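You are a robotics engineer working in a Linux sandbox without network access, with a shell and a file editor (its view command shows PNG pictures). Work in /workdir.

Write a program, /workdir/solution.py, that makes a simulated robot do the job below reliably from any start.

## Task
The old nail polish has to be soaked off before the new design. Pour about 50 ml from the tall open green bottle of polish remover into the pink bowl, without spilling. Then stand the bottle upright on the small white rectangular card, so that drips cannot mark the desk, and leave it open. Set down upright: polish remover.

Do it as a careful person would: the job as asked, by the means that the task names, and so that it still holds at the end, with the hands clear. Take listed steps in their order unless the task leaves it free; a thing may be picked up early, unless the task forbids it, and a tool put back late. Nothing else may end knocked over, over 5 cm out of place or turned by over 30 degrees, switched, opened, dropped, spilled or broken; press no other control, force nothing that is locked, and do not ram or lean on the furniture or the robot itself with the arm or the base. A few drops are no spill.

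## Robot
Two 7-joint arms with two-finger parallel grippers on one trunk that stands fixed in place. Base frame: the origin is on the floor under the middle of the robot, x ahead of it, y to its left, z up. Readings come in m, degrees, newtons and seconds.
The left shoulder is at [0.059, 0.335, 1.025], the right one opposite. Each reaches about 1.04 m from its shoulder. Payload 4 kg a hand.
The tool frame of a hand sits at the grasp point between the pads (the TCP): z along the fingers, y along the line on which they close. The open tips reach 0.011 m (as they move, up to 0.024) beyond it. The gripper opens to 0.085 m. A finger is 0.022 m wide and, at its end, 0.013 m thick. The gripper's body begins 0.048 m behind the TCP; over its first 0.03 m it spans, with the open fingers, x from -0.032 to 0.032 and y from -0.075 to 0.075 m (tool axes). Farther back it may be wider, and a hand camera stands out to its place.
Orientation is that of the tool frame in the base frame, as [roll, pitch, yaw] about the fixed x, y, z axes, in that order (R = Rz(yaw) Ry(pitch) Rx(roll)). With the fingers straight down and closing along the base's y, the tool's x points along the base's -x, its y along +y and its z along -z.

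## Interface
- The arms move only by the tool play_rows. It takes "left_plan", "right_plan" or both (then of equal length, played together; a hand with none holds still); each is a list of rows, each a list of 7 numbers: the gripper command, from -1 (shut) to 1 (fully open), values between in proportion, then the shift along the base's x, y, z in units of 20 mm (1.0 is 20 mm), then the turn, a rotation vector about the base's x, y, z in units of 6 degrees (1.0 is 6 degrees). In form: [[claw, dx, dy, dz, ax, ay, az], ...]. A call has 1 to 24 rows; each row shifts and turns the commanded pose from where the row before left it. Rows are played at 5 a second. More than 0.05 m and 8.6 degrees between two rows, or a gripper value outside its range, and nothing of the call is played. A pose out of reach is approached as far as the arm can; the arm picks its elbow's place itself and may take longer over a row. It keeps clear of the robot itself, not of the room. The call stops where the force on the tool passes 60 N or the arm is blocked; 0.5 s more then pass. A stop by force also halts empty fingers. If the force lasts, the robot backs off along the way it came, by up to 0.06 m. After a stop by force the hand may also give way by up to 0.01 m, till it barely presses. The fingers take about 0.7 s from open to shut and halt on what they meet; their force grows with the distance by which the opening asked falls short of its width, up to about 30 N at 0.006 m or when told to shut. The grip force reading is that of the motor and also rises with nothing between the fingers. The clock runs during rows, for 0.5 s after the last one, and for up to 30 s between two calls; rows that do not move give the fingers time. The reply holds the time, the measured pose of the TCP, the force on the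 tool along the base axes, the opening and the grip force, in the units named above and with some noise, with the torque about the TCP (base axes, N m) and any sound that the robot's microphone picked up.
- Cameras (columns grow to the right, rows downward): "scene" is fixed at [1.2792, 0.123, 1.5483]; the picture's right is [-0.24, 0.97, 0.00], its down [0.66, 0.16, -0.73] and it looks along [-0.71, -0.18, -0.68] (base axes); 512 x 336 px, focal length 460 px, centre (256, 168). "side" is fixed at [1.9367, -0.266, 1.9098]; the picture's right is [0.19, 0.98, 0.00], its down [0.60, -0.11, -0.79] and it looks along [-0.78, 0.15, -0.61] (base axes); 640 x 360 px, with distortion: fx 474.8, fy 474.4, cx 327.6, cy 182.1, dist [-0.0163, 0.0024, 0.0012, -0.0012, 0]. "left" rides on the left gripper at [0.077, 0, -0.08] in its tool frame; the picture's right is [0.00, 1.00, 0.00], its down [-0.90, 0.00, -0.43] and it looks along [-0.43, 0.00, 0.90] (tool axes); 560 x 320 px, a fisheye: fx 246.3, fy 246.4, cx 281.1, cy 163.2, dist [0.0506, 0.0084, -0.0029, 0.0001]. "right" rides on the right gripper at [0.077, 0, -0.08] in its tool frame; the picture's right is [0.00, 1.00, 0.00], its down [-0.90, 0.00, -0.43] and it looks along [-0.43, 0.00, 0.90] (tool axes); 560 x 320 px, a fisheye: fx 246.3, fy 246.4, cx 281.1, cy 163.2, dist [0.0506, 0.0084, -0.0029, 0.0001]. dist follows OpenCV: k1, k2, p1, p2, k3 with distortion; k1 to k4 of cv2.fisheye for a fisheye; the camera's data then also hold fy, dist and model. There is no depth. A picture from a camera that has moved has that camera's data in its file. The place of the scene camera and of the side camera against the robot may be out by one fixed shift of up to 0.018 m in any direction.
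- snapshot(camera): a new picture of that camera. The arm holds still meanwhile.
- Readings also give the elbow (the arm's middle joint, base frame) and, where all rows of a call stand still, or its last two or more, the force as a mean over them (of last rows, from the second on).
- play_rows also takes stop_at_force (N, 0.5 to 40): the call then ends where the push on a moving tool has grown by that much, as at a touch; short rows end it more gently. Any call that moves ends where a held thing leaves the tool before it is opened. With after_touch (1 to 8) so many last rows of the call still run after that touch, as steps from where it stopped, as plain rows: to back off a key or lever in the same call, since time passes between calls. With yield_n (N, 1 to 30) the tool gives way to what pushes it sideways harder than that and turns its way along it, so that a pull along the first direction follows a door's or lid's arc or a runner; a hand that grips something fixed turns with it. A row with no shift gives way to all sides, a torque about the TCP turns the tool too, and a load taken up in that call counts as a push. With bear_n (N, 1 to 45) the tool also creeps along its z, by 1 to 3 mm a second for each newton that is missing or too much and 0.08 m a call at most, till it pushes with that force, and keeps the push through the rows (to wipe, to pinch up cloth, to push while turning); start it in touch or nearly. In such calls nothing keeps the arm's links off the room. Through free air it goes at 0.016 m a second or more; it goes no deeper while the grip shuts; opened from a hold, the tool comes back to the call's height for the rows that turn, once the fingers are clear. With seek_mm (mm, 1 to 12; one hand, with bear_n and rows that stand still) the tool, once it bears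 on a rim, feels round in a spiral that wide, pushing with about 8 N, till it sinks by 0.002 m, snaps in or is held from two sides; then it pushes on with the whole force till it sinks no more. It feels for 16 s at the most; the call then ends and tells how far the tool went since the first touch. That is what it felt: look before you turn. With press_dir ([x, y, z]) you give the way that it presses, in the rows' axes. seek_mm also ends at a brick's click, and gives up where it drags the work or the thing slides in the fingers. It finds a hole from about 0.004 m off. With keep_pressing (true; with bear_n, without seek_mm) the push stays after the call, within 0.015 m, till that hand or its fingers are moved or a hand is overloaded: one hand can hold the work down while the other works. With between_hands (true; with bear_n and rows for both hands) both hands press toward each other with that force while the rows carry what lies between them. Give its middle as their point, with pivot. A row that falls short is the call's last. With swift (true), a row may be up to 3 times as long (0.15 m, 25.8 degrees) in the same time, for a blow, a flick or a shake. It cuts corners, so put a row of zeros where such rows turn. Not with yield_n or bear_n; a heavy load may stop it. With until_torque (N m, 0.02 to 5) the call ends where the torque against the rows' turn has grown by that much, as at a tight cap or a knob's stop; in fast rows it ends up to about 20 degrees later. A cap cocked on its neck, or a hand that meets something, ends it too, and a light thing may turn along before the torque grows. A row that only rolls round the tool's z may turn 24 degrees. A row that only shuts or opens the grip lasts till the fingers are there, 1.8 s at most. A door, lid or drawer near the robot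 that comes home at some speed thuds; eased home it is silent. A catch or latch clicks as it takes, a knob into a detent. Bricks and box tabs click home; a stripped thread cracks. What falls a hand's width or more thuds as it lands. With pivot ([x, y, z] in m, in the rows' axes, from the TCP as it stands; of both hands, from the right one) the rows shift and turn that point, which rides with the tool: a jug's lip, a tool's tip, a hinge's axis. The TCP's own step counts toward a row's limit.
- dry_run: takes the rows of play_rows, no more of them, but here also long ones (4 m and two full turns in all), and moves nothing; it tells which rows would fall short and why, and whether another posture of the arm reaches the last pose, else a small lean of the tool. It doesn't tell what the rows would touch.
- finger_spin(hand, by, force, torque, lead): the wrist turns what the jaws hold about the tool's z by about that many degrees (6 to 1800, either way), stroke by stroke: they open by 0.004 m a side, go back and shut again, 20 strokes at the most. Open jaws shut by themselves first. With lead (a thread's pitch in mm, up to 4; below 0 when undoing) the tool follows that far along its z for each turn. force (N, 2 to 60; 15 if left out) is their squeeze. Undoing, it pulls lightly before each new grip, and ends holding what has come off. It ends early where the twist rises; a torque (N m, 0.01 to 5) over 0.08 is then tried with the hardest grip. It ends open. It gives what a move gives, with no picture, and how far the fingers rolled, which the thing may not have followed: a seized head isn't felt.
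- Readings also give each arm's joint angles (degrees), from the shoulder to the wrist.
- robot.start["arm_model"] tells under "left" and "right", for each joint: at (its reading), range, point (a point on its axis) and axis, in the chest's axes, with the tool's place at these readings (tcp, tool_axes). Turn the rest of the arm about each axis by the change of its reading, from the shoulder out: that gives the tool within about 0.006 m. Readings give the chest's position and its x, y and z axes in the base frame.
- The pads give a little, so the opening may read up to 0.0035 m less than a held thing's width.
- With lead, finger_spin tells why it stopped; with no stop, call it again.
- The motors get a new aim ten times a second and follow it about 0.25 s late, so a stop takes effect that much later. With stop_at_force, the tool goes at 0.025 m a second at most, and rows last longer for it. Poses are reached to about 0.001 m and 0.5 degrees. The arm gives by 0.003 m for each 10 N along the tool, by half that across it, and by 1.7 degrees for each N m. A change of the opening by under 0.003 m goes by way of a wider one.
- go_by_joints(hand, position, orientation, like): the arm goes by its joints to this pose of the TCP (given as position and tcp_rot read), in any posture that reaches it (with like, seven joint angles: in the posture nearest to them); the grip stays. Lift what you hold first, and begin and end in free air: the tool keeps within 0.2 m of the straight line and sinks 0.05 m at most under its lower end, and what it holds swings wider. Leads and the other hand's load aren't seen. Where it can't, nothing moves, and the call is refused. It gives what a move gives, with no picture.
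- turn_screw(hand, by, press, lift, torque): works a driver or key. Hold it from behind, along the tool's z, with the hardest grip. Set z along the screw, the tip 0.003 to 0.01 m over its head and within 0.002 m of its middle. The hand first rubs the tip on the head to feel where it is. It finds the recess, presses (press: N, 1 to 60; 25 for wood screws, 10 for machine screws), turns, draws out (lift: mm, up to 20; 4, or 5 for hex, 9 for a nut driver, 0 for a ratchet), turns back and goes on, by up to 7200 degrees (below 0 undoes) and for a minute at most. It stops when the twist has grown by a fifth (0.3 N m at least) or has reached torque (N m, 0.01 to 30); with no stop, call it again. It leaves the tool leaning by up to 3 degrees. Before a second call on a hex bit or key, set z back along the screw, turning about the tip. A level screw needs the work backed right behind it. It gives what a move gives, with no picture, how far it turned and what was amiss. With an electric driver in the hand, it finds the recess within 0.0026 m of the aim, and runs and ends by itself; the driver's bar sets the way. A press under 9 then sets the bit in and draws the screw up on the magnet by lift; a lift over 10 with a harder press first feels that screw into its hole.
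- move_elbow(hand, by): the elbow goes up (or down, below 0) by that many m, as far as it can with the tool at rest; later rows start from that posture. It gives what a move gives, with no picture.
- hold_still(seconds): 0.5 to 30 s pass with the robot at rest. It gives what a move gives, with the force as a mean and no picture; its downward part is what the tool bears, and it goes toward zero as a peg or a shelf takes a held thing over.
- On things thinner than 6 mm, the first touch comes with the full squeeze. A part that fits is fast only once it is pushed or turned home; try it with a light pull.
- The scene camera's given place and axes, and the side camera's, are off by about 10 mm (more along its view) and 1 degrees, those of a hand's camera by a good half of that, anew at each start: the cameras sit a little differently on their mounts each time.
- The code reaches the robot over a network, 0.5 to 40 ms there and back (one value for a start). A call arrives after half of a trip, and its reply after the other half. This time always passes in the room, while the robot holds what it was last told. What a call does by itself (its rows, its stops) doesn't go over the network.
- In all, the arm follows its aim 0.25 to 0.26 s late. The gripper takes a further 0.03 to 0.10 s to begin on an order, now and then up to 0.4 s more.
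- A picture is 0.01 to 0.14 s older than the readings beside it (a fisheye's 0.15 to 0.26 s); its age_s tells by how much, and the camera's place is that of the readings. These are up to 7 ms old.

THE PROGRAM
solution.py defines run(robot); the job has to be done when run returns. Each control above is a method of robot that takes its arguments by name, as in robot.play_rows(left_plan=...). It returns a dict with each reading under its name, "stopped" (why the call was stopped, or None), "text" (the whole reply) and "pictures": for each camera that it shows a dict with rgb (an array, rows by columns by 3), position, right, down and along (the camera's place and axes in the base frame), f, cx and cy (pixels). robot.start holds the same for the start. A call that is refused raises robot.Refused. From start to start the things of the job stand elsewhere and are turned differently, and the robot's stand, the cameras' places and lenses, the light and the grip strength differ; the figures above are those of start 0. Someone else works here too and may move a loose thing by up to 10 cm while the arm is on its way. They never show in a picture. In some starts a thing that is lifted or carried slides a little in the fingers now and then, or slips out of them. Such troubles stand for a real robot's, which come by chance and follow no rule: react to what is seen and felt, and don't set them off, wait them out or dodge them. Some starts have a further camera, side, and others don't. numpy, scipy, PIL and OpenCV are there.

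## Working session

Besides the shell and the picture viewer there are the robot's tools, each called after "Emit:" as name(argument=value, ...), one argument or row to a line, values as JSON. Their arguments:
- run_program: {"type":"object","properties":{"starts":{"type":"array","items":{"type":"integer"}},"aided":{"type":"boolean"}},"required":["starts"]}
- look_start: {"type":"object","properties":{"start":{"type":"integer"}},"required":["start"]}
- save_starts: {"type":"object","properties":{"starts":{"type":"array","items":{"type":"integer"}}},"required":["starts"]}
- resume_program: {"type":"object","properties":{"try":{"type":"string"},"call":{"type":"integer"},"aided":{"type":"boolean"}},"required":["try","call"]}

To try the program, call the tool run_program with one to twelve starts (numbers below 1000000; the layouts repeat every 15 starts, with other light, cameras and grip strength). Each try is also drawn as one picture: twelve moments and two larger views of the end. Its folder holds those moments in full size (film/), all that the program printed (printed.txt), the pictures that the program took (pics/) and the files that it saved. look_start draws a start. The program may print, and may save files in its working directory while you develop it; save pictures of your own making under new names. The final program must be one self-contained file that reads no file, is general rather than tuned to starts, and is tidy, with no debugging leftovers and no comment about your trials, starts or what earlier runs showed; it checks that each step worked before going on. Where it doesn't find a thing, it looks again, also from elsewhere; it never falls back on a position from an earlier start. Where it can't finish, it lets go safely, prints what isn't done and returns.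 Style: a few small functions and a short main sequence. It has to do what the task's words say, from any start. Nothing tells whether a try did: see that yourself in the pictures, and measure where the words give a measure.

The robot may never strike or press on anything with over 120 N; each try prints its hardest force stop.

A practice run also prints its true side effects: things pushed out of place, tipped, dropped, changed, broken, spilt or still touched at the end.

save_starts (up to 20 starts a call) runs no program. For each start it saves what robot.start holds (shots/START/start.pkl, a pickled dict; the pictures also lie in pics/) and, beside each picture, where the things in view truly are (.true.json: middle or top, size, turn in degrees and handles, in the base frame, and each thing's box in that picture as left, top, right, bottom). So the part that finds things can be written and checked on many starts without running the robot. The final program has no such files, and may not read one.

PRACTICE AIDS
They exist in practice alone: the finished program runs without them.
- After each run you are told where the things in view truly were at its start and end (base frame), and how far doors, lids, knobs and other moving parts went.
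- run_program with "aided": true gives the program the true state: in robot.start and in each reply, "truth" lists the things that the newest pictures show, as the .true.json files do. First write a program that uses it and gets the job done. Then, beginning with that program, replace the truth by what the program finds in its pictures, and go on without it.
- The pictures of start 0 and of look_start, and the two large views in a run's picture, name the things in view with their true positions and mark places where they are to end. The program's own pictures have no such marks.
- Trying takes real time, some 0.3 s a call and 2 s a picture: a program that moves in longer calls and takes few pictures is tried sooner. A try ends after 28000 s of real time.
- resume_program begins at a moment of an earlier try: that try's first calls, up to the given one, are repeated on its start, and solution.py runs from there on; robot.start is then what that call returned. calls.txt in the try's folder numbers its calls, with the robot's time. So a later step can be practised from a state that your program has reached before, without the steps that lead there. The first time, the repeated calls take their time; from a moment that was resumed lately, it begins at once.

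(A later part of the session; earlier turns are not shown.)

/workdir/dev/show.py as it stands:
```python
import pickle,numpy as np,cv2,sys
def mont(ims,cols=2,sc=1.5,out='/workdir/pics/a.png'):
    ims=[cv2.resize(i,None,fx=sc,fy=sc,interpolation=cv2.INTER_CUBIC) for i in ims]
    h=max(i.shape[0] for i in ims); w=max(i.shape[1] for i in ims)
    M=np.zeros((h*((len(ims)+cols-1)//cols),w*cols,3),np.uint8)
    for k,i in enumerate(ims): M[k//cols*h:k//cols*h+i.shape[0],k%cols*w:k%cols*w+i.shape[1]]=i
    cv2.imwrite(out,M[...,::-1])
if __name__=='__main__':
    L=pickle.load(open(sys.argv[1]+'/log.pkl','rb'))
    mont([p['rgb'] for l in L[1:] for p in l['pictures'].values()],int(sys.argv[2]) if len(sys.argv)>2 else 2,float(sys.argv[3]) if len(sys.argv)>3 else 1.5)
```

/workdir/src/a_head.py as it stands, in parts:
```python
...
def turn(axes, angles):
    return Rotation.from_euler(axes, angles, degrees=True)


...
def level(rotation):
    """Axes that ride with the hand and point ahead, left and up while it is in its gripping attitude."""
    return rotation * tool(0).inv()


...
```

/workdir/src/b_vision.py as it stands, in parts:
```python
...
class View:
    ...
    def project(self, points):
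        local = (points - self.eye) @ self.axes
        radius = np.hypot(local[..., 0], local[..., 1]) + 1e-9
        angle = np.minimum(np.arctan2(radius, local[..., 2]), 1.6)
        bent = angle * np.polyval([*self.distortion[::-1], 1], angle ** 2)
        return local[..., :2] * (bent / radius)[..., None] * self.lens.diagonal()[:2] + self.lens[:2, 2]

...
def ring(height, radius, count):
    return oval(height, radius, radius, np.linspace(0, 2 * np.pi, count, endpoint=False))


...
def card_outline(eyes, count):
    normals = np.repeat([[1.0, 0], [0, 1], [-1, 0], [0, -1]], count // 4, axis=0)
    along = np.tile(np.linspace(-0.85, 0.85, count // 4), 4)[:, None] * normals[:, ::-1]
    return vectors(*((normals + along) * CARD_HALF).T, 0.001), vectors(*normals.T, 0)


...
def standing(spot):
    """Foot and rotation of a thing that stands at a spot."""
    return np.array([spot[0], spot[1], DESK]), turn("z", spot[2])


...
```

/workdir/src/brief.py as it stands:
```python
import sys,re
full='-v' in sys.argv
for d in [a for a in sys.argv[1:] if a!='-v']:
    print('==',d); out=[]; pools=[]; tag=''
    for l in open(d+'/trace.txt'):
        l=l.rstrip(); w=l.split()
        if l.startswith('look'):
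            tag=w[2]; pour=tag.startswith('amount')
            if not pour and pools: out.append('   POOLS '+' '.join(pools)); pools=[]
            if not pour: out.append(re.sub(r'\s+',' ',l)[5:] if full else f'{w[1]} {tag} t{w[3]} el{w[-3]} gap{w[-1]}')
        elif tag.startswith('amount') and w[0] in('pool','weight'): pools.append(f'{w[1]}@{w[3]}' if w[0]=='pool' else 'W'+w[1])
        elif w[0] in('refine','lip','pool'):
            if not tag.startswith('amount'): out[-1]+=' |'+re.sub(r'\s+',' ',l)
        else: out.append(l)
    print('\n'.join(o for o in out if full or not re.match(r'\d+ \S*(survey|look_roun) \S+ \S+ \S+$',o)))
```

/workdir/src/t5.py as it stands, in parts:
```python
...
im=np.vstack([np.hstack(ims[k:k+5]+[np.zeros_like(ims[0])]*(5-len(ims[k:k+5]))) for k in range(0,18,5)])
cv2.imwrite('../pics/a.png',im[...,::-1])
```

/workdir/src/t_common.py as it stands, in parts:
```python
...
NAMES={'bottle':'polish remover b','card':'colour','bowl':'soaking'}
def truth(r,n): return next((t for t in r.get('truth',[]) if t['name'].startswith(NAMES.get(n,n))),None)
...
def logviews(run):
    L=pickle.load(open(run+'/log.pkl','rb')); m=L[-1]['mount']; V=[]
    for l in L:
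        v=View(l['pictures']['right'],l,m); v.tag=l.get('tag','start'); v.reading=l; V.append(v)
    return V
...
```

Emit:
run_program(
  starts=[19,22,24,25,27,28],
  aided=true,
)

```text
start 19: the program ran to its end; ended at 297 s after 126 calls; force stops 0; side effects: none; picture: runs/015_start19/film.png
truly, at the start (base frame, m): polish remover bottle middle [0.764, -0.136, 0.832], turned -94.0 degrees; soaking bowl middle [0.69, 0.3, 0.773], turned -90.0 degrees; colour test card middle [0.862, -0.321, 0.75], turned -70.0 degrees; top coat brush cap middle [0.728, -0.207, 0.79], turned 170.0 degrees; mobile phone middle [0.695, -0.225, 0.756], turned -172.0 degrees; top coat bottle middle [0.728, -0.207, 0.78], turned 170.0 degrees; cotton wad middle [0.668, 0.0, 0.757]; remover cap middle [0.66, -0.06, 0.759], turned -90.0 degrees; dotting tool middle [0.702, -0.092, 0.753], turned 65.0 degrees; clear palette dish middle [0.732, 0.089, 0.756], turned 161.0 degrees; base coat brush cap middle [0.795, 0.133, 0.794], turned -174.0 degrees; used cotton swab middle [0.724, -0.104, 0.753], turned 75.0 degrees; red glitter pot lid middle [0.779, -0.188, 0.763], turned -90.0 degrees
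truly, at the end (base frame, m): polish remover bottle middle [0.861, -0.322, 0.833], turned 124.0 degrees; soaking bowl middle [0.69, 0.3, 0.773], turned -90.0 degrees; colour test card middle [0.862, -0.321, 0.75], turned -70.0 degrees; top coat brush cap middle [0.728, -0.207, 0.79], turned 170.0 degrees; cotton ball bag middle [0.91, -0.223, 0.778]; top coat bottle middle [0.728, -0.207, 0.78], turned 170.0 degrees; mobile phone middle [0.695, -0.225, 0.756], turned -172.0 degrees; red glitter pot lid middle [0.779, -0.188, 0.763], turned -90.0 degrees; cotton ball middle [0.804, -0.18, 0.764]; red rhinestone lid middle [1.021, -0.263, 0.765], turned to -0.0 degrees (shut 0.0, open 110.0); silver rhinestone lid middle [1.055, -0.263, 0.765], turned to -0.0 degrees (shut 0.0, open 110.0); rhinestone case middle [1.055, -0.26, 0.757], turned -90.0 degrees; blue rhinestone lid middle [1.089, -0.263, 0.765], turned to -0.0 degrees (shut 0.0, open 110.0); electric nail file middle [0.655, 0.471, 0.76], turned -90.0 degrees; computer mouse middle [0.898, -0.082, 0.8], turned -106.0 degrees; used cotton swab middle [0.724, -0.104, 0.753], turned 75.0 degrees
truly, parts that move: dial turns from 0 (shut) to 355 (open) degrees: 0 at the start, 0 to 0 on the way, 0 at the end; mouse wheel turns from 0 (shut) to 360 (open) degrees: 0 at the start, 0 to 0 on the way, 0 at the end; sanding bit turns from 0 (shut) to 360 (open) degrees: 0 at the start, 0 to 0 on the way, 0 at the end; electric file switch slides from 0 (shut) to 9 (open) mm: 0 at the start, 0 to 0 on the way, 0 at the end; red rhinestone lid turns from 0 (shut) to 110 (open) degrees: -0 at the start, -0 to -0 on the way, -0 at the end; silver rhinestone lid turns from 0 (shut) to 110 (open) degrees: -0 at the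 start, -0 to -0 on the way, -0 at the end; blue rhinestone lid turns from 0 (shut) to 110 (open) degrees: -0 at the start, -0 to -0 on the way, -0 at the end
Poured 48 ml; the open bottle stands on the card.

start 22: the program ran to its end; ended at 322 s after 136 calls; force stops 0; side effects: none; picture: runs/015_start22/film.png
truly, at the start (base frame, m): polish remover bottle middle [0.764, -0.136, 0.832], turned -94.0 degrees; soaking bowl middle [0.69, 0.3, 0.773], turned -90.0 degrees; colour test card middle [0.914, -0.314, 0.75], turned 150.0 degrees; base coat brush cap middle [0.795, 0.133, 0.794], turned -174.0 degrees; cotton wad middle [0.668, 0.0, 0.757]; clear palette dish middle [0.732, 0.089, 0.756], turned 161.0 degrees; red polish brush cap middle [0.787, 0.057, 0.796], turned -165.0 degrees; base coat bottle middle [0.795, 0.133, 0.778], turned -174.0 degrees; remover cap middle [0.66, -0.06, 0.759], turned -90.0 degrees; coral polish brush cap middle [0.785, -0.002, 0.791], turned 180.0 degrees; red polish bottle middle [0.787, 0.057, 0.775], turned -165.0 degrees; top coat brush cap middle [0.728, -0.207, 0.79], turned 170.0 degrees; silver glitter pot lid middle [0.8, 0.091, 0.764], turned -90.0 degrees; black-footed practice nail middle [0.787, 0.335, 0.767], turned 14.0 degrees; mobile phone middle [0.695, -0.225, 0.756], turned -172.0 degrees; electric nail file middle [0.655, 0.471, 0.76], turned -90.0 degrees
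truly, at the end (base frame, m): polish remover bottle middle [0.915, -0.315, 0.833], turned 156.0 degrees; soaking bowl middle [0.69, 0.3, 0.773], turned -90.0 degrees; colour test card middle [0.914, -0.314, 0.75], turned 150.0 degrees; cotton ball bag middle [0.91, -0.223, 0.778]; top coat brush cap middle [0.728, -0.207, 0.79], turned 170.0 degrees; top coat bottle middle [0.728, -0.207, 0.78], turned 170.0 degrees; red glitter pot lid middle [0.779, -0.188, 0.763], turned -90.0 degrees; red rhinestone lid middle [1.021, -0.263, 0.765], turned to -0.0 degrees (shut 0.0, open 110.0); cotton ball middle [0.804, -0.18, 0.764]; mobile phone middle [0.695, -0.225, 0.756], turned -172.0 degrees; silver rhinestone lid middle [1.055, -0.263, 0.765], turned to -0.0 degrees (shut 0.0, open 110.0); rhinestone case middle [1.055, -0.26, 0.757], turned -90.0 degrees; blue rhinestone lid middle [1.089, -0.263, 0.765], turned to -0.0 degrees (shut 0.0, open 110.0); computer mouse middle [0.898, -0.082, 0.8], turned -106.0 degrees; white polish brush cap middle [0.788, -0.06, 0.792], turned 180.0 degrees; used cotton swab middle [0.724, -0.104, 0.753], turned 75.0 degrees
truly, parts that move: dial turns from 0 (shut) to 355 (open) degrees: 0 at the start, 0 to 0 on the way, 0 at the end; electric file switch slides from 0 (shut) to 9 (open) mm: 0 at the start, 0 to 0 on the way, 0 at the end; mouse wheel turns from 0 (shut) to 360 (open) degrees: 0 at the start, 0 to 0 on the way, 0 at the end; sanding bit turns from 0 (shut) to 360 (open) degrees: 0 at the start, 0 to 0 on the way, 0 at the end; laptop latch slides from 0 (shut) to 6 (open) mm: 0 at the start, 0 to 0 on the way, 0 at the end; red rhinestone lid turns from 0 (shut) to 110 (open) degrees: -0 at the start, -0 to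 -0 on the way, -0 at the end; silver rhinestone lid turns from 0 (shut) to 110 (open) degrees: -0 at the start, -0 to -0 on the way, -0 at the end; blue rhinestone lid turns from 0 (shut) to 110 (open) degrees: -0 at the start, -0 to -0 on the way, -0 at the end
Poured 48 ml; the open bottle stands on the card.

start 24: the program ran to its end; ended at 309 s after 134 calls; force stops 0; side effects: none; picture: runs/015_start24/film.png
truly, at the start (base frame, m): polish remover bottle middle [0.714, -0.086, 0.832], turned -94.0 degrees; soaking bowl middle [0.636, 0.276, 0.773], turned 83.0 degrees; colour test card middle [0.828, -0.269, 0.75], turned 110.0 degrees; top coat brush cap middle [0.678, -0.157, 0.79], turned 170.0 degrees; mobile phone middle [0.645, -0.175, 0.756], turned -172.0 degrees; top coat bottle middle [0.678, -0.157, 0.78], turned 170.0 degrees; red glitter pot lid middle [0.729, -0.138, 0.763], turned -90.0 degrees; dotting tool middle [0.652, -0.042, 0.753], turned 65.0 degrees; remover cap middle [0.61, -0.01, 0.759], turned -90.0 degrees; cotton wad middle [0.618, 0.05, 0.757]; used cotton swab middle [0.674, -0.054, 0.753], turned 75.0 degrees; cotton ball middle [0.754, -0.13, 0.764]; base coat brush cap middle [0.745, 0.183, 0.794], turned -174.0 degrees; red polish brush cap middle [0.737, 0.107, 0.796], turned -165.0 degrees
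truly, at the end (base frame, m): polish remover bottle middle [0.828, -0.27, 0.833], turned 120.0 degrees; soaking bowl middle [0.636, 0.276, 0.773], turned 83.0 degrees; colour test card middle [0.828, -0.269, 0.75], turned 110.0 degrees; cotton ball bag middle [0.86, -0.173, 0.778]; top coat brush cap middle [0.678, -0.157, 0.79], turned 170.0 degrees; top coat bottle middle [0.678, -0.157, 0.78], turned 170.0 degrees; red glitter pot lid middle [0.729, -0.138, 0.763], turned -90.0 degrees; cotton ball middle [0.754, -0.13, 0.764]; mobile phone middle [0.645, -0.175, 0.756], turned -172.0 degrees; red rhinestone lid middle [0.971, -0.213, 0.765], turned to -0.0 degrees (shut 0.0, open 110.0); silver rhinestone lid middle [1.005, -0.213, 0.765], turned to -0.0 degrees (shut 0.0, open 110.0); electric nail file middle [0.605, 0.521, 0.76], turned -90.0 degrees; rhinestone case middle [1.005, -0.21, 0.757], turned -90.0 degrees; blue rhinestone lid middle [1.039, -0.213, 0.765], turned to -0.0 degrees (shut 0.0, open 110.0); sanding bit middle [0.605, 0.444, 0.76], turned to 0.0 degrees (shut 0.0, open 360.0); computer mouse middle [0.849, -0.032, 0.8], turned -106.0 degrees
truly, parts that move: sanding bit turns from 0 (shut) to 360 (open) degrees: 0 at the start, 0 to 0 on the way, 0 at the end; fan rotor turns from 0 (shut) to 360 (open) degrees: -0 at the start, -0 to -0 on the way, -0 at the end; mouse wheel turns from 0 (shut) to 360 (open) degrees: 0 at the start, 0 to 0 on the way, 0 at the end; red rhinestone lid turns from 0 (shut) to 110 (open) degrees: -0 at the start, -0 to -0 on the way, -0 at the end; silver rhinestone lid turns from 0 (shut) to 110 (open) degrees: -0 at the start, -0 to -0 on the way, -0 at the end; blue rhinestone lid turns from 0 (shut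) to 110 (open) degrees: -0 at the start, -0 to -0 on the way, -0 at the end
Poured 47 ml; the open bottle stands on the card.

start 25: the program ran to its end; ended at 340 s after 140 calls; force stops 0; side effects: none; picture: runs/015_start25/film.png
truly, at the start (base frame, m): polish remover bottle middle [0.874, -0.301, 0.832], turned -94.0 degrees; soaking bowl middle [0.668, 0.244, 0.773], turned 2.0 degrees; colour test card middle [0.679, -0.326, 0.75], turned 13.0 degrees; cotton wad middle [0.618, 0.0, 0.757]; top coat brush cap middle [0.678, -0.207, 0.79], turned 170.0 degrees; remover cap middle [0.61, -0.06, 0.759], turned -90.0 degrees; mobile phone middle [0.645, -0.225, 0.756], turned -172.0 degrees; red polish brush cap middle [0.737, 0.057, 0.796], turned -165.0 degrees; clear palette dish middle [0.682, 0.089, 0.756], turned 161.0 degrees; base coat brush cap middle [0.745, 0.133, 0.794], turned -174.0 degrees; top coat bottle middle [0.678, -0.207, 0.78], turned 170.0 degrees; coral polish brush cap middle [0.735, -0.002, 0.791], turned 180.0 degrees; red polish bottle middle [0.737, 0.057, 0.775], turned -165.0 degrees; base coat bottle middle [0.745, 0.133, 0.778], turned -174.0 degrees; white polish brush cap middle [0.738, -0.06, 0.792], turned 180.0 degrees; dotting tool middle [0.652, -0.092, 0.753], turned 65.0 degrees
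truly, at the end (base frame, m): polish remover bottle middle [0.68, -0.325, 0.833], turned -164.0 degrees; soaking bowl middle [0.668, 0.244, 0.773], turned 2.0 degrees; colour test card middle [0.679, -0.326, 0.75], turned 13.0 degrees; top coat brush cap middle [0.678, -0.207, 0.79], turned 170.0 degrees; mobile phone middle [0.645, -0.225, 0.756], turned -172.0 degrees; top coat bottle middle [0.678, -0.207, 0.78], turned 170.0 degrees; red glitter pot lid middle [0.729, -0.188, 0.763], turned -90.0 degrees; cotton ball middle [0.754, -0.18, 0.764]; electric nail file middle [0.605, 0.471, 0.76], turned -90.0 degrees; cotton ball bag middle [0.86, -0.223, 0.778]; dotting tool middle [0.652, -0.092, 0.753], turned 65.0 degrees; used cotton swab middle [0.674, -0.104, 0.753], turned 75.0 degrees; fan rotor middle [0.695, 0.768, 0.818], turned to -0.0 degrees (shut 0.0, open 360.0); clean cotton swab middle [0.66, 0.438, 0.753], turned -98.0 degrees; white polish brush cap middle [0.738, -0.06, 0.792], turned 180.0 degrees; nail drying fan middle [0.695, 0.767, 0.81], turned -90.0 degrees
truly, parts that move: fan rotor turns from 0 (shut) to 360 (open) degrees: -0 at the start, -0 to -0 on the way, -0 at the end; fan switch slides from 0 (shut) to 14 (open) mm: 0 at the start, 0 to 0 on the way, 0 at the end; sanding bit turns from 0 (shut) to 360 (open) degrees: 0 at the start, 0 to 0 on the way, 0 at the end; mouse wheel turns from 0 (shut) to 360 (open) degrees: 0 at the start, 0 to 0 on the way, 0 at the end; red rhinestone lid turns from 0 (shut) to 110 (open) degrees: -0 at the start, -0 to -0 on the way, -0 at the end; silver rhinestone lid turns from 0 (shut) to 110 (open) degrees: -0 at the start, -0 to -0 on the way, -0 at the end; blue rhinestone lid turns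 from 0 (shut) to 110 (open) degrees: -0 at the start, -0 to -0 on the way, -0 at the end; phone wake button slides from 0 (shut) to 1 (open) mm: -0 at the start, -0 to -0 on the way, -0 at the end
Poured 48 ml; the open bottle stands on the card.

start 27: the program ran to its end; ended at 476 s after 196 calls; force stops 0; side effects: none; picture: runs/015_start27/film.png
truly, at the start (base frame, m): polish remover bottle middle [0.827, -0.325, 0.832], turned 135.0 degrees; soaking bowl middle [0.69, 0.3, 0.773], turned -90.0 degrees; colour test card middle [0.682, -0.328, 0.75], turned -169.0 degrees; top coat brush cap middle [0.728, -0.207, 0.79], turned 170.0 degrees; mobile phone middle [0.695, -0.225, 0.756], turned -172.0 degrees; top coat bottle middle [0.728, -0.207, 0.78], turned 170.0 degrees; remover cap middle [0.66, -0.06, 0.759], turned -90.0 degrees; dotting tool middle [0.702, -0.092, 0.753], turned 65.0 degrees; cotton wad middle [0.668, 0.0, 0.757]; used cotton swab middle [0.724, -0.104, 0.753], turned 75.0 degrees; red glitter pot lid middle [0.779, -0.188, 0.763], turned -90.0 degrees
truly, at the end (base frame, m): polish remover bottle middle [0.695, -0.332, 0.833], turned -165.0 degrees; soaking bowl middle [0.69, 0.3, 0.773], turned -90.0 degrees; colour test card middle [0.682, -0.328, 0.75], turned -169.0 degrees; top coat brush cap middle [0.728, -0.207, 0.79], turned 170.0 degrees; top coat bottle middle [0.728, -0.207, 0.78], turned 170.0 degrees; mobile phone middle [0.695, -0.225, 0.756], turned -172.0 degrees; red glitter pot lid middle [0.779, -0.188, 0.763], turned -90.0 degrees; cotton ball middle [0.804, -0.18, 0.764]; dotting tool middle [0.702, -0.092, 0.753], turned 65.0 degrees; used cotton swab middle [0.724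, -0.104, 0.753], turned 75.0 degrees; cotton ball bag middle [0.91, -0.223, 0.778]; white polish brush cap middle [0.788, -0.06, 0.792], turned 180.0 degrees; remover cap middle [0.66, -0.06, 0.759], turned -90.0 degrees; white polish bottle middle [0.788, -0.06, 0.775], turned 180.0 degrees; computer mouse middle [0.898, -0.082, 0.8], turned -106.0 degrees; liner brush middle [0.746, -0.017, 0.753], turned 120.0 degrees
truly, parts that move: sanding bit turns from 0 (shut) to 360 (open) degrees: 0 at the start, 0 to 0 on the way, 0 at the end; mouse wheel turns from 0 (shut) to 360 (open) degrees: 0 at the start, 0 to 0 on the way, 0 at the end; red rhinestone lid turns from 0 (shut) to 110 (open) degrees: -0 at the start, -0 to -0 on the way, -0 at the end; silver rhinestone lid turns from 0 (shut) to 110 (open) degrees: -0 at the start, -0 to -0 on the way, -0 at the end; electric file switch slides from 0 (shut) to 9 (open) mm: 0 at the start, 0 to 0 on the way, 0 at the end; dial turns from 0 (shut) to 355 (open) degrees: 0 at the start, 0 to 0 on the way, 0 at the end; phone wake button slides from 0 (shut) to 1 (open) mm: -0 at the start, -0 to -0 on the way, -0 at the end
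Not done: the arm fell short of its aim. Poured 49 of 50 ml; the bottle is not on the card.

start 28: the program ran to its end; ended at 351 s after 146 calls; force stops 0; side effects: none; picture: runs/015_start28/film.png
truly, at the start (base frame, m): polish remover bottle middle [0.764, -0.186, 0.832], turned -94.0 degrees; soaking bowl middle [0.681, 0.222, 0.773], turned -110.0 degrees; colour test card middle [0.85, -0.37, 0.75], turned -113.0 degrees; top coat brush cap middle [0.728, -0.257, 0.79], turned 170.0 degrees; mobile phone middle [0.695, -0.275, 0.756], turned -172.0 degrees; top coat bottle middle [0.728, -0.257, 0.78], turned 170.0 degrees; remover cap middle [0.66, -0.11, 0.759], turned -90.0 degrees; dotting tool middle [0.702, -0.142, 0.753], turned 65.0 degrees; cotton wad middle [0.668, -0.05, 0.757]; used cotton swab middle [0.724, -0.154, 0.753], turned 75.0 degrees; red glitter pot lid middle [0.779, -0.238, 0.763], turned -90.0 degrees; clear palette dish middle [0.732, 0.039, 0.756], turned 161.0 degrees; base coat brush cap middle [0.795, 0.083, 0.794], turned -174.0 degrees; red polish brush cap middle [0.787, 0.007, 0.796], turned -165.0 degrees; white polish brush cap middle [0.788, -0.11, 0.792], turned 180.0 degrees
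truly, at the end (base frame, m): polish remover bottle middle [0.853, -0.368, 0.833], turned -114.0 degrees; soaking bowl middle [0.681, 0.222, 0.773], turned -110.0 degrees; colour test card middle [0.85, -0.37, 0.75], turned -113.0 degrees; top coat brush cap middle [0.728, -0.257, 0.79], turned 170.0 degrees; top coat bottle middle [0.728, -0.257, 0.78], turned 170.0 degrees; cotton ball bag middle [0.91, -0.273, 0.778]; mobile phone middle [0.695, -0.275, 0.756], turned -172.0 degrees; red glitter pot lid middle [0.779, -0.238, 0.763], turned -90.0 degrees; cotton ball middle [0.804, -0.23, 0.764]; red rhinestone lid middle [1.021, -0.313, 0.765], turned to -0.0 degrees (shut 0.0, open 110.0); silver rhinestone lid middle [1.055, -0.313, 0.765], turned to -0.0 degrees (shut 0.0, open 110.0); rhinestone case middle [1.055, -0.31, 0.757], turned -90.0 degrees; used cotton swab middle [0.724, -0.154, 0.753], turned 75.0 degrees; white polish brush cap middle [0.788, -0.11, 0.792], turned 180.0 degrees; dotting tool middle [0.702, -0.142, 0.753], turned 65.0 degrees; computer mouse middle [0.898, -0.132, 0.8], turned -106.0 degrees
truly, parts that move: dial turns from 0 (shut) to 355 (open) degrees: 0 at the start, 0 to 0 on the way, 0 at the end; fan rotor turns from 0 (shut) to 360 (open) degrees: -0 at the start, -0 to -0 on the way, -0 at the end; electric file switch slides from 0 (shut) to 9 (open) mm: 0 at the start, 0 to 0 on the way, 0 at the end; mouse wheel turns from 0 (shut) to 360 (open) degrees: 0 at the start, 0 to 0 on the way, 0 at the end; sanding bit turns from 0 (shut) to 360 (open) degrees: 0 at the start, 0 to 0 on the way, 0 at the end; red rhinestone lid turns from 0 (shut) to 110 (open) degrees: -0 at the start, -0 to -0 on the way, -0 at the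 end; silver rhinestone lid turns from 0 (shut) to 110 (open) degrees: -0 at the start, -0 to -0 on the way, -0 at the end; blue rhinestone lid turns from 0 (shut) to 110 (open) degrees: -0 at the start, -0 to -0 on the way, -0 at the end
Poured 50 ml; the open bottle stands on the card.
```

```bash
cd /workdir; for s in 19 22 24 25 27 28; do echo == $s; grep -E '^(PULSE|W |FINAL|DISPL|!!)|LOW' runs/015_start$s/trace.txt | grep -v '^PULSE.*/0.0[0-9]$'; done; python src/brief.py runs/015_start27 | grep -v -E '_dose|PULSE|weight' | cut -c1-220
```

```text
== 19
PULSE 94 4.0 2.0s:20.0/0.59 4.2s:20.0/0.59 6.4s:20.0/0.59
PULSE 94.4 4.0 2.0s:21.5/0.59 4.2s:21.5/0.59 6.4s:21.5/0.59
PULSE 95.4 4.0 2.0s:28.5/0.57 4.3s:28.5/0.55 6.4s:28.5/0.56
PULSE 95.80000000000001 3.1 2.0s:29.5/0.57 4.2s:29.5/0.57 6.4s:29.5/0.57
PULSE 96.80000000000001 2.9 2.0s:45.0/0.61 4.2s:44.5/0.62 6.4s:44.5/0.61
PULSE 97.20000000000002 0.8 2.0s:48.5/0.63 4.2s:48.5/0.63 6.4s:48.5/0.63
W 57.95454545454544
DISPLACED []
FINAL [-1.0, -1.0, 14.0] 0 real 1199
== 22
PULSE 94 4.0 2.0s:9.5/0.30 4.2s:18.5/0.54 6.5s:18.5/0.53
PULSE 94.4 4.0 2.0s:24.5/0.55 4.3s:24.5/0.55 6.5s:24.5/0.55
PULSE 94.80000000000001 3.6 2.0s:25.5/0.54 4.3s:25.5/0.54 6.5s:26.0/0.54
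PULSE 95.80000000000001 3.4 2.0s:32.0/0.56 4.3s:31.5/0.57 6.6s:32.0/0.56
PULSE 96.20000000000002 2.6 2.1s:41.0/0.57 4.4s:41.0/0.57 6.6s:40.5/0.57
PULSE 96.60000000000002 1.4 2.1s:43.0/0.59 4.3s:43.0/0.59 6.5s:43.0/0.59
PULSE 97.60000000000002 1.0 2.0s:48.0/0.61 4.3s:48.0/0.61 6.7s:48.0/0.62
W 49.99999999999999
DISPLACED []
FINAL [1.0, -1.0, 6.0] 0 real 1530
== 24
PULSE 94 4.0 2.0s:22.5/0.56 4.2s:22.0/0.56 6.5s:22.0/0.55
PULSE 94.4 4.0 2.0s:29.0/0.52 4.3s:29.0/0.52 6.5s:29.0/0.52
PULSE 94.80000000000001 3.0 2.0s:33.0/0.57 4.3s:33.0/0.56 6.5s:33.0/0.57
PULSE 95.20000000000002 2.4 2.0s:37.5/0.55 4.2s:37.5/0.55 6.4s:37.5/0.54
PULSE 95.60000000000002 1.8 2.0s:42.0/0.57 4.2s:42.0/0.57 6.4s:42.0/0.57
PULSE 96.00000000000003 1.1 2.0s:46.5/0.59 4.3s:46.5/0.59 6.5s:46.5/0.60
PULSE 96.40000000000003 0.5 2.0s:47.0/0.58 4.3s:46.5/0.58 6.5s:47.0/0.58
W 35.227272727272734
DISPLACED []
FINAL [0.0, -1.0, 10.0] 0 real 1368
== 25
PULSE 90 4.0 2.0s:48.5/0.11
PULSE 92 4.0 2.0s:48.5/0.11
PULSE 94 4.0 2.1s:12.5/0.29 4.3s:22.5/0.54 6.5s:23.0/0.54
PULSE 94.4 3.9 2.1s:23.5/0.55 4.2s:23.5/0.55 6.5s:23.5/0.55
PULSE 95.4 3.8 2.0s:35.5/0.53 4.2s:35.5/0.53 6.4s:35.5/0.53
PULSE 95.80000000000001 2.1 2.0s:36.0/0.54 4.2s:36.0/0.53 6.5s:36.0/0.54
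PULSE 96.80000000000001 2.0 2.0s:41.0/0.57 4.2s:40.5/0.58 6.4s:41.0/0.56
PULSE 97.20000000000002 1.3 2.0s:48.5/0.62 4.2s:48.0/0.63 6.4s:48.5/0.62
W 52.272727272727266
DISPLACED []
FINAL [1.0, 1.0, 3.0] 0 real 1427
== 27
PULSE 94 4.0 2.0s:23.5/0.51 4.2s:23.5/0.51 6.5s:23.5/0.45 11.2s:23.5/0.51
PULSE 94.4 3.8 2.0s:27.0/0.48 4.2s:27.0/0.45 6.4s:27.0/0.51
PULSE 95.4 3.3 2.0s:34.5/0.53 4.2s:34.5/0.54 6.4s:34.5/0.54
PULSE 95.80000000000001 2.2 2.0s:37.5/0.50 4.2s:37.5/0.50 6.5s:37.5/0.50
PULSE 96.80000000000001 1.8 2.1s:46.5/0.45 4.3s:46.5/0.45 6.5s:46.5/0.51
PULSE 97.20000000000002 0.5 2.1s:49.5/0.51 4.4s:49.0/0.51 6.7s:49.0/0.51
W 42.04545454545453
DISPLACED []
FINAL [14.0, -4.0, 4.0] 1 real 1844
== 28
PULSE 94 4.0 2.0s:13.5/0.53 4.2s:13.5/0.53 6.4s:13.5/0.53
PULSE 94.4 4.0 2.0s:19.5/0.53 4.2s:19.5/0.53 6.4s:19.5/0.53
PULSE 94.80000000000001 4.0 2.0s:20.5/0.51 4.1s:20.5/0.52 6.3s:20.5/0.53
PULSE 95.80000000000001 4.0 2.0s:26.0/0.55 4.1s:26.0/0.55 6.3s:26.0/0.55
PULSE 96.20000000000002 3.4 2.0s:35.0/0.53 4.2s:35.0/0.52 6.3s:35.0/0.53
PULSE 96.60000000000002 2.1 2.0s:38.0/0.56 4.3s:38.0/0.55 6.5s:38.0/0.54
PULSE 97.60000000000002 1.7 2.0s:43.5/0.58 4.1s:43.0/0.58 6.3s:43.0/0.59
PULSE 98.00000000000003 1.0 2.0s:49.5/0.61 4.4s:49.5/0.61 6.7s:49.5/0.61
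W 55.68181818181819
DISPLACED []
FINAL [3.0, 2.0, -1.0] 0 real 1626
== runs/015_start27
1 run/survey/_look t14.4 el1.44 gap0.0852
2 run/survey/_look t19.0 el1.37 gap0.0852
3 run/survey/_look t25.6 el1.29 gap0.0852
4 run/survey/_look t29.3 el1.34 gap0.0852
   mount [ 4.   5.7 17.8] [-0.1   0.42 -0.91]
   search bottle 0.75 [  0.827  -0.326 136.159] err [0.5, -1.5, 1.2]
   search card 0.84 [ 0.682 -0.329 10.767] err [-0.1, -1.3, -0.2]
   search bowl 0.75 [  0.691   0.299 -31.859] err [1.2, -1.3, 58.1]
5 pick_up/close_on_/_look t46.9 el1.28 gap0.0852 | refine bottle 0.7 shift 0.4 err [0.0, -1.6, -3.6]
6 pick_up/close_on_/_look t50.0 el1.19 gap0.0852 | refine bottle 0.65 shift 0.5 err [0.3, -1.9, -0.5]
7 pick_up/lift/_look t55.5 el1.17 gap0.0375 | lip 0.65 [ 3.6 -1.6 66.3] true centre [ -0.5 -0.1 -14.1] 1
8 lift/check_hol/_look t58.9 el1.2 gap0.0375 | lip 0.65 [ 3.5 -1.7 66.2] true centre [ 0.1 0.2 -14. ] 1
9 lift/check_hol/_look t63.4 el1.26 gap0.0374 | lip 0.67 [ 0.3 -1.8 65.6] true centre [ -1.7 -0.3 -15.9] 1
10 watch_bow/check_hol/_look t76.8 el1.22 gap0.0364 | lip 0.68 [-2.6 -0.9 59.4] true centre [ -3.2 -0.3 -22.2] 46 | refine bowl 0.74 shift 1.7 err [-0.2, -0.4, 68.7] | pool (np.float64(0.03698437871898802), np.float64(78
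11 watch_bow/check_hol/_look t81.8 el1.17 gap0.0364 | lip 0.5 [-3.4 0.1 59.4] true centre [ -3. -0.3 -22.6] 78 | refine bowl 0.76 shift 2.2 err [-0.7, -0.2, 63.3] | pool (np.float64(0.07485627650259015), np.float64(59.0)
W 42.04545454545453
28 stand_on_/check_hol/_look t253.0 el1.26 gap0.0364 | lip 0.75 [-3.1 -1.5 58.4] true centre [ -2.4 -0.2 -22.3] 1
29 stand_on_/check_hol/_look t260.5 el1.36 gap0.0363 | lip 0.7 [-3.8 -1.6 53.2] true centre [ -3.4 0.1 -27.2] 1 | refine card 0.0 shift 0.0 err [-0.1, -1.3, -0.2]
30 locate/look_roun/_look t263.4 el1.36 gap0.0363
31 locate/look_roun/_look t272.9 el1.15 gap0.0363
32 locate/look_roun/_look t274.7 el1.2 gap0.0363
   search card 0.56 [ 6.7200e-01 -7.0000e-03  7.7659e+01] err [-10.2, 321.0, 66.7]
33 locate/look_roun/_look t282.0 el1.22 gap0.0355
34 locate/look_roun/_look t285.3 el1.3 gap0.0355
35 locate/look_roun/_look t289.8 el1.17 gap0.0345
   search card 0.47 [  0.866   0.247 -12.542] err [184.1, 574.6, -23.5]
36 locate/look_roun/_look t300.0 el1.25 gap0.0337
37 locate/look_roun/_look t303.3 el1.3 gap0.0261
38 locate/look_roun/_look t307.6 el1.17 gap0.0261
   search card 0.82 [ 0.682 -0.329 11.167] err [-0.4, -0.7, 0.2]
39 set_down/check_hol/_look t313.8 el1.32 gap0.0261 | lip 0.66 [-15.6 -1. 18.1] true centre [-10.9 -1.1 -57.7] 2
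40 set_down/check_hol/_look t320.7 el1.23 gap0.0195 | lip 0.63 [-12.7 -0.9 -0.8] true centre [-12.4 -0.6 -65. ] 6
41 set_down/check_hol/_look t325.6 el1.21 gap0.0195 | lip 0.62 [-12.7 -0.9 -1. ] true centre [-12.1 -0.1 -64.6] 6
42 locate/look_roun/_look t340.2 el1.28 gap0.0853
43 locate/look_roun/_look t345.5 el1.32 gap0.0853
44 locate/look_roun/_look t349.1 el1.03 gap0.0853
   search bottle 0.67 [ 0.698 -0.329  8.657] err [0.5, -1.5, -1.3]
   search card 0.83 [ 0.682 -0.329 10.436] err [-0.1, -1.4, -0.6]
45 pick_up/close_on_/_look t358.6 el1.34 gap0.0853 | refine bottle 0.75 shift 0.9 err [1.4, -1.6, 1.2]
46 pick_up/close_on_/_look t361.8 el1.2 gap0.0853 | refine bottle 0.65 shift 4.1 err [4.5, -0.5, 2.4]
47 pick_up/lift/_look t367.4 el1.2 gap0.0377 | lip 0.36 [ 5.6 -3.9 66.7] true centre [ 0.5 -0.3 -13.8] 1
48 lift/check_hol/_look t370.2 el1.23 gap0.0345 | lip 0.87 [ 2.2 -1.5 36.2] true centre [ -1.1 0.7 -43.4] 0
   STOP stopped in row 3 (right hand): the force on the tool changed by as much as was asked; the  [0.6971, -0.3293, 0.8762] 0.0345
49 locate/look_roun/_look t387.2 el1.28 gap0.0852
50 locate/look_roun/_look t392.6 el1.32 gap0.0852
51 locate/look_roun/_look t396.1 el1.03 gap0.0852
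   search bottle 0.7 [ 0.697 -0.33   9.239] err [0.2, -1.2, -0.8]
52 pick_up/close_on_/_look t403.7 el1.34 gap0.0852 | refine bottle 0.75 shift 1.4 err [1.7, -1.2, 0.5]
53 pick_up/close_on_/_look t406.8 el1.19 gap0.0852 | refine bottle 0.64 shift 3.5 err [3.6, -0.4, 0.2]
54 pick_up/lift/_look t412.4 el1.19 gap0.0375 | lip 0.37 [ 1.9 -3.1 68.7] true centre [ -0. 0.2 -13.1] 1
55 lift/check_hol/_look t417.6 el1.23 gap0.0375 | lip 0.42 [ 3.4 -3. 67.9] true centre [ 0.3 0.2 -13. ] 1
56 lift/check_hol/_look t422.7 el1.32 gap0.0375 | lip 0.6 [ 3.2 -2.9 68.2] true centre [ -0.1 -0.2 -12.9] 1
57 stand_on_/check_hol/_look t422.7 el1.32 gap0.0375 | lip 0.6 [ 3.2 -2.9 68.2] true centre [ -0.1 -0.2 -12.9] 1
58 stand_on_/check_hol/_look t434.2 el1.15 gap0.0375 | lip 0.32 [ 8.3 0.1 65.9] true centre [ -1.1 -0.5 -12.8] 0 | refine card 0.15 shift 7.9 err [7.8, -0.5, 10.4]
59 locate/look_roun/_look t441.0 el1.35 gap0.0375
60 set_down/check_hol/_look t449.7 el1.14 gap0.0371 | lip 0.51 [-0.3 -1.5 61.8] true centre [ -2.4 0.5 -19.1] 1
61 set_down/check_hol/_look t458.1 el1.05 gap0.0371 | lip 0.62 [-0.2 -1.2 61.8] true centre [ -2.5 0. -19.1] 1
   STOP stopped in row 13 (right hand): the force on the tool changed by as much as was asked; the [0.6984, -0.3313, 0.8522] 0.0371
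62 set_down/check_hol/_look t466.5 el1.03 gap0.0371 | lip 0.6 [ 0.5 -1.2 61.6] true centre [ -2.2 -0.3 -19.2] 1
DISPLACED []
FINAL [14.0, -4.0, 4.0] 1 real 1844
```

```bash
cd /workdir/src; python brief.py -v ../runs/015_start27 | grep -E '^(28|29|3[0-8]|5[789]|60) ' | cut -c1-130; cat > t7.py <<'E'
from t_common import *
run=sys.argv[1]; idx=[int(a) for a in sys.argv[2:]]
V=logviews(run); T={}; ims=[]
for i,v in enumerate(V):
    for k in NAMES:
        t=truth(v.reading,k)
        if t: T[k]=t
    if i in idx:
        im=v.rgb.copy(); im[v.clear==0]=im[v.clear==0]//2+np.array([0,0,60],np.uint8)
        c=T['card']; f,r=standing([*c['centre'][:2],c['yaw']]); P=f+r.apply(card_outline(None,24)[0])
        for p in v.project(P): cv2.circle(im,tuple(p.round().astype(int)),1,(255,0,0),-1)
        cv2.putText(im,str(i),(250,25),0,.8,(255,255,0),2); ims.append(im)
ims+=[np.zeros_like(ims[0])]*(-len(ims)%3)
cv2.imwrite('../pics/a.png',np.vstack([np.hstack(ims[k:k+3]) for k in range(0,len(ims),3)])[...,::-1])
E
python t7.py ../runs/015_start27 29 30 31 32 36 47 54 58 59
```

```text
28 stand_on_/check_hol/_look 253.0 [0.697 0.304 0.978] [ 44 56 -4 68 -18 -15 19] elbow 1.26 gap 0.0364 | lip 0.75 [-3.1 -1.5 58.4]
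29 stand_on_/check_hol/_look 260.5 [ 0.585 -0.165 0.98 ] [ 64 37 23 118 -87 -51 27] elbow 1.36 gap 0.0363 | lip 0.7 [-3.8 -1.6 53.
30 locate/look_roun/_look 263.4 [ 0.585 -0.166 0.985] [ 64 36 23 118 -87 -51 28] elbow 1.36 gap 0.0363
31 locate/look_roun/_look 272.9 [ 0.561 -0.475 0.985] [-93 73 -87 129 -36 -20 109] elbow 1.15 gap 0.0363
32 locate/look_roun/_look 274.7 [ 0.589 -0.496 0.984] [-90 66 -75 115 -37 8 112] elbow 1.2 gap 0.0363
33 locate/look_roun/_look 282.0 [ 0.693 -0.122 0.985] [ 5 63 -66 99 -53 -100 58] elbow 1.22 gap 0.0355
34 locate/look_roun/_look 285.3 [ 0.61 -0.294 0.985] [ -7 50 -58 122 -65 -98 38] elbow 1.3 gap 0.0355
35 locate/look_roun/_look 289.8 [ 0.717 -0.451 0.984] [-71 71 -76 97 17 9 57] elbow 1.17 gap 0.0345
36 locate/look_roun/_look 300.0 [0.562 0.104 0.985] [ 31 58 -57 99 -60 -94 54] elbow 1.25 gap 0.0337
37 locate/look_roun/_look 303.3 [ 0.55 -0.086 0.986] [ 16 50 -59 123 -64 -100 37] elbow 1.3 gap 0.0261
38 locate/look_roun/_look 307.6 [ 0.71 -0.19 0.984] [-48 70 -75 98 13 8 61] elbow 1.17 gap 0.0261
57 stand_on_/check_hol/_look 422.7 [ 0.696 -0.331 0.971] [-41 47 -49 123 -2 -46 36] elbow 1.32 gap 0.0375 | lip 0.6 [ 3.2 -2.9 68.
58 stand_on_/check_hol/_look 434.2 [ 0.589 -0.494 0.973] [-91 73 -82 115 42 7 37] elbow 1.15 gap 0.0375 | lip 0.32 [ 8.3 0.1 65.9]
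59 locate/look_roun/_look 441.0 [ 0.585 -0.166 0.971] [ 28 41 -28 117 -78 -81 30] elbow 1.35 gap 0.0375
60 set_down/check_hol/_look 449.7 [ 0.697 -0.33 0.972] [-53 75 -84 123 -25 -56 86] elbow 1.14 gap 0.0371 | lip 0.51 [-0.3 -1.5 61.
```

View /workdir/pics/a.png

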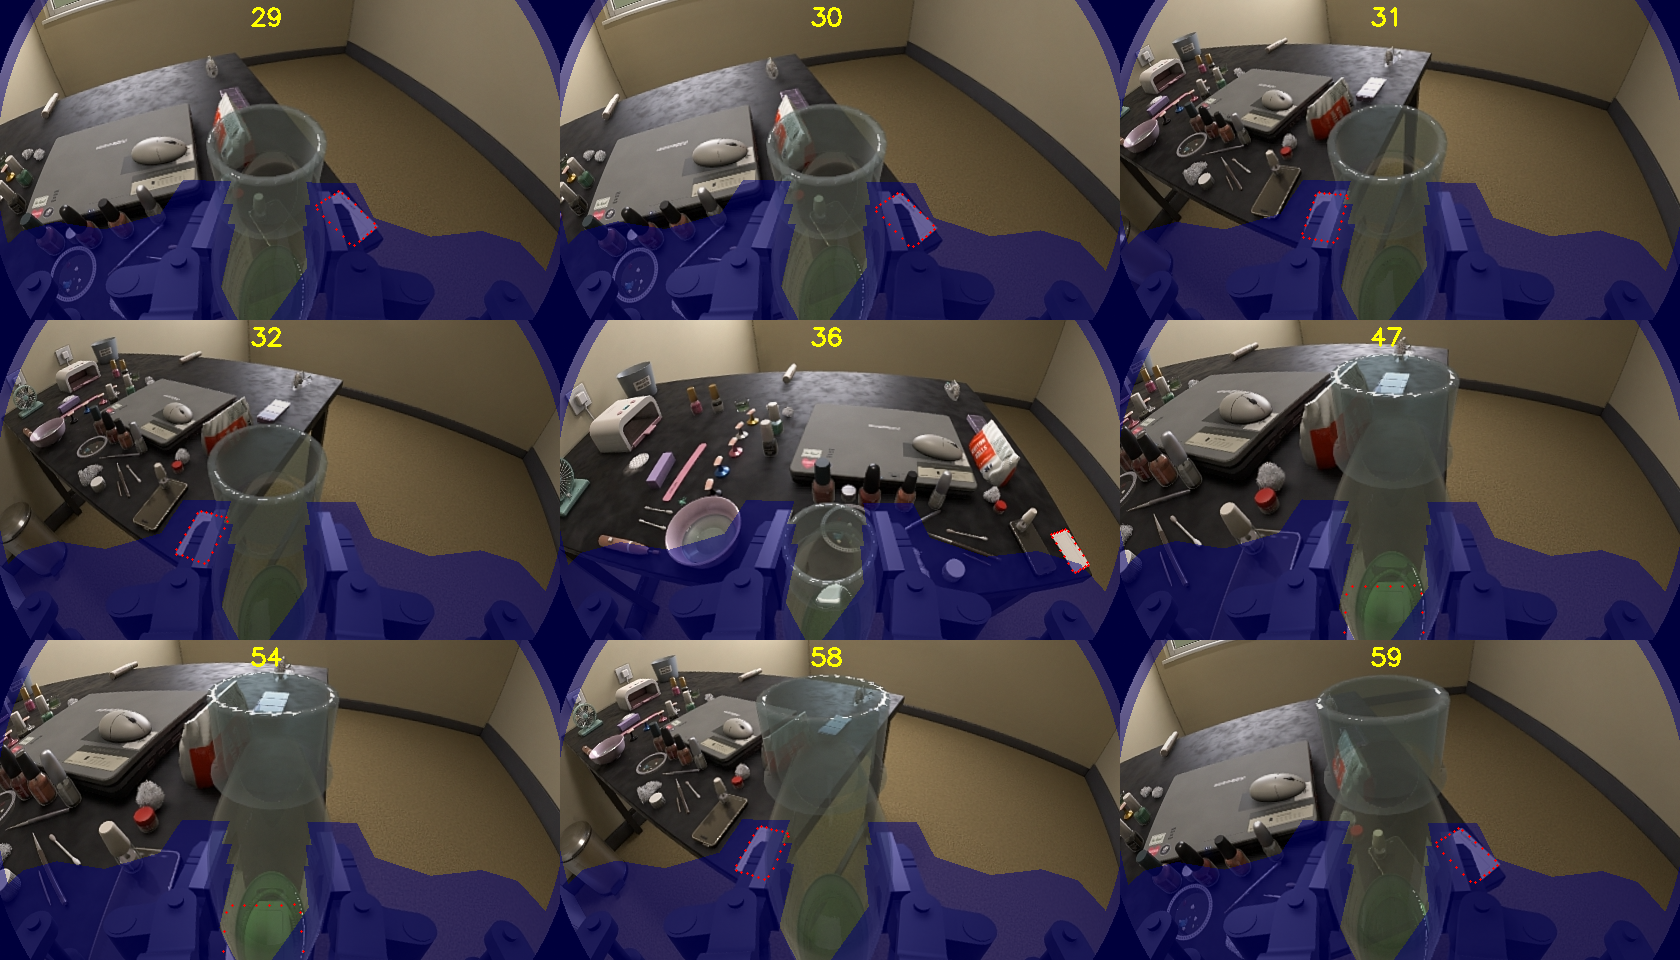

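```bash
cd /workdir/src; cat > t8.py <<'E'
from t_common import *
import json,re
from scipy.ndimage import distance_transform_edt as edt
for run,i in (('015_start27',58),('015_start19',9),('015_start22',9)):
    v=logviews('../runs/'+run)[i]; clear=v.clear.copy(); clear[:, 205:350]=0; D=edt(np.pad(clear,1))[1:-1,1:-1]
    hd=level(v.tool).as_euler('ZYX',degrees=True)[0]
    for back,off in ((.19,35),(.24,55),(.26,50),(.26,60),(.28,50),(.3,45),(.3,55),(.33,45)):
        out=[]
        for h in (.22,.27):
            for sg in (-1,1):
                c=v.tcp+turn('z',hd+sg*off).apply([back,0,-h]); P=v.project(c+ring(0,.05,24)[0]).round().astype(int)
                d=D[P[:,1].clip(0,319),P[:,0].clip(0,559)]; out.append(f'{d.min():.0f}/{(d>0).mean():.2f}')
        print(run,back,off,out)
rows=[]
for f in glob.glob('../runs/01[345]_start*/trace.txt'):
    for l in open(f):
        m=re.match(r'\s+lip (\S+) \[(.*?)\] true centre \[(.*?)\]',l)
        if m: a=np.array(m[2].split(),float); b=np.array(m[3].split(),float); rows.append((float(m[1]),a[2]-b[2]-82.5,a[0]-b[0],a[2]))
R=np.array(rows)
for lo,hi in ((0,.35),(.35,.4),(.4,.45),(.45,.5),(.5,.6),(.6,1)):
    r=R[(R[:,0]>=lo)&(R[:,0]<hi)&(R[:,3]>30)]
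    if len(r): print(lo,hi,len(r),'z',r[:,1].min().round(1),r[:,1].max().round(1),'x',r[:,2].min().round(1),r[:,2].max().round(1))
E
python t8.py
```

```text
015_start27 0.19 35 ['0/0.21', '0/0.00', '0/0.00', '0/0.00']
015_start27 0.24 55 ['0/0.54', '0/0.42', '0/0.29', '0/0.12']
015_start27 0.26 50 ['0/0.79', '0/0.54', '0/0.42', '0/0.29']
015_start27 0.26 60 ['0/0.54', '0/0.54', '0/0.33', '0/0.21']
015_start27 0.28 50 ['4/1.00', '0/0.71', '0/0.58', '0/0.38']
015_start27 0.3 45 ['14/1.00', '1/1.00', '0/0.79', '0/0.54']
015_start27 0.3 55 ['7/1.00', '0/0.96', '0/0.62', '0/0.50']
015_start27 0.33 45 ['26/1.00', '12/1.00', '11/1.00', '0/0.79']
015_start19 0.19 35 ['0/0.33', '0/0.29', '0/0.12', '0/0.00']
015_start19 0.24 55 ['0/0.79', '0/0.62', '0/0.54', '0/0.38']
015_start19 0.26 50 ['8/1.00', '2/1.00', '0/0.71', '0/0.50']
015_start19 0.26 60 ['0/0.71', '0/0.71', '0/0.50', '0/0.46']
015_start19 0.28 50 ['18/1.00', '12/1.00', '0/0.96', '0/0.62']
015_start19 0.3 45 ['22/1.00', '13/1.00', '10/1.00', '0/0.88']
015_start19 0.3 55 ['18/1.00', '15/1.00', '4/1.00', '0/0.83']
015_start19 0.33 45 ['30/1.00', '25/1.00', '21/1.00', '9/1.00']
015_start22 0.19 35 ['0/0.29', '0/0.25', '0/0.00', '0/0.04']
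015_start22 0.24 55 ['0/0.58', '0/0.58', '0/0.33', '0/0.38']
015_start22 0.26 50 ['0/0.79', '0/0.88', '0/0.50', '0/0.54']
015_start22 0.26 60 ['0/0.54', '0/0.54', '0/0.33', '0/0.33']
015_start22 0.28 50 ['6/1.00', '8/1.00', '0/0.62', '0/0.67']
015_start22 0.3 45 ['17/1.00', '14/1.00', '1/1.00', '3/1.00']
015_start22 0.3 55 ['3/1.00', '4/1.00', '0/0.62', '0/0.67']
015_start22 0.33 45 ['28/1.00', '22/1.00', '13/1.00', '15/1.00']
0 0.35 1 z -3.8 -3.8 x 9.4 9.4
0.35 0.4 4 z -9.9 -0.7 x -0.9 18.0
0.4 0.45 9 z -10.1 1.5 x 1.2 17.7
0.45 0.5 28 z -3.3 1.5 x -1.5 5.6
0.5 0.6 48 z -4.0 1.4 x -1.6 4.9
0.6 1 142 z -3.4 1.9 x -2.8 6.2
```

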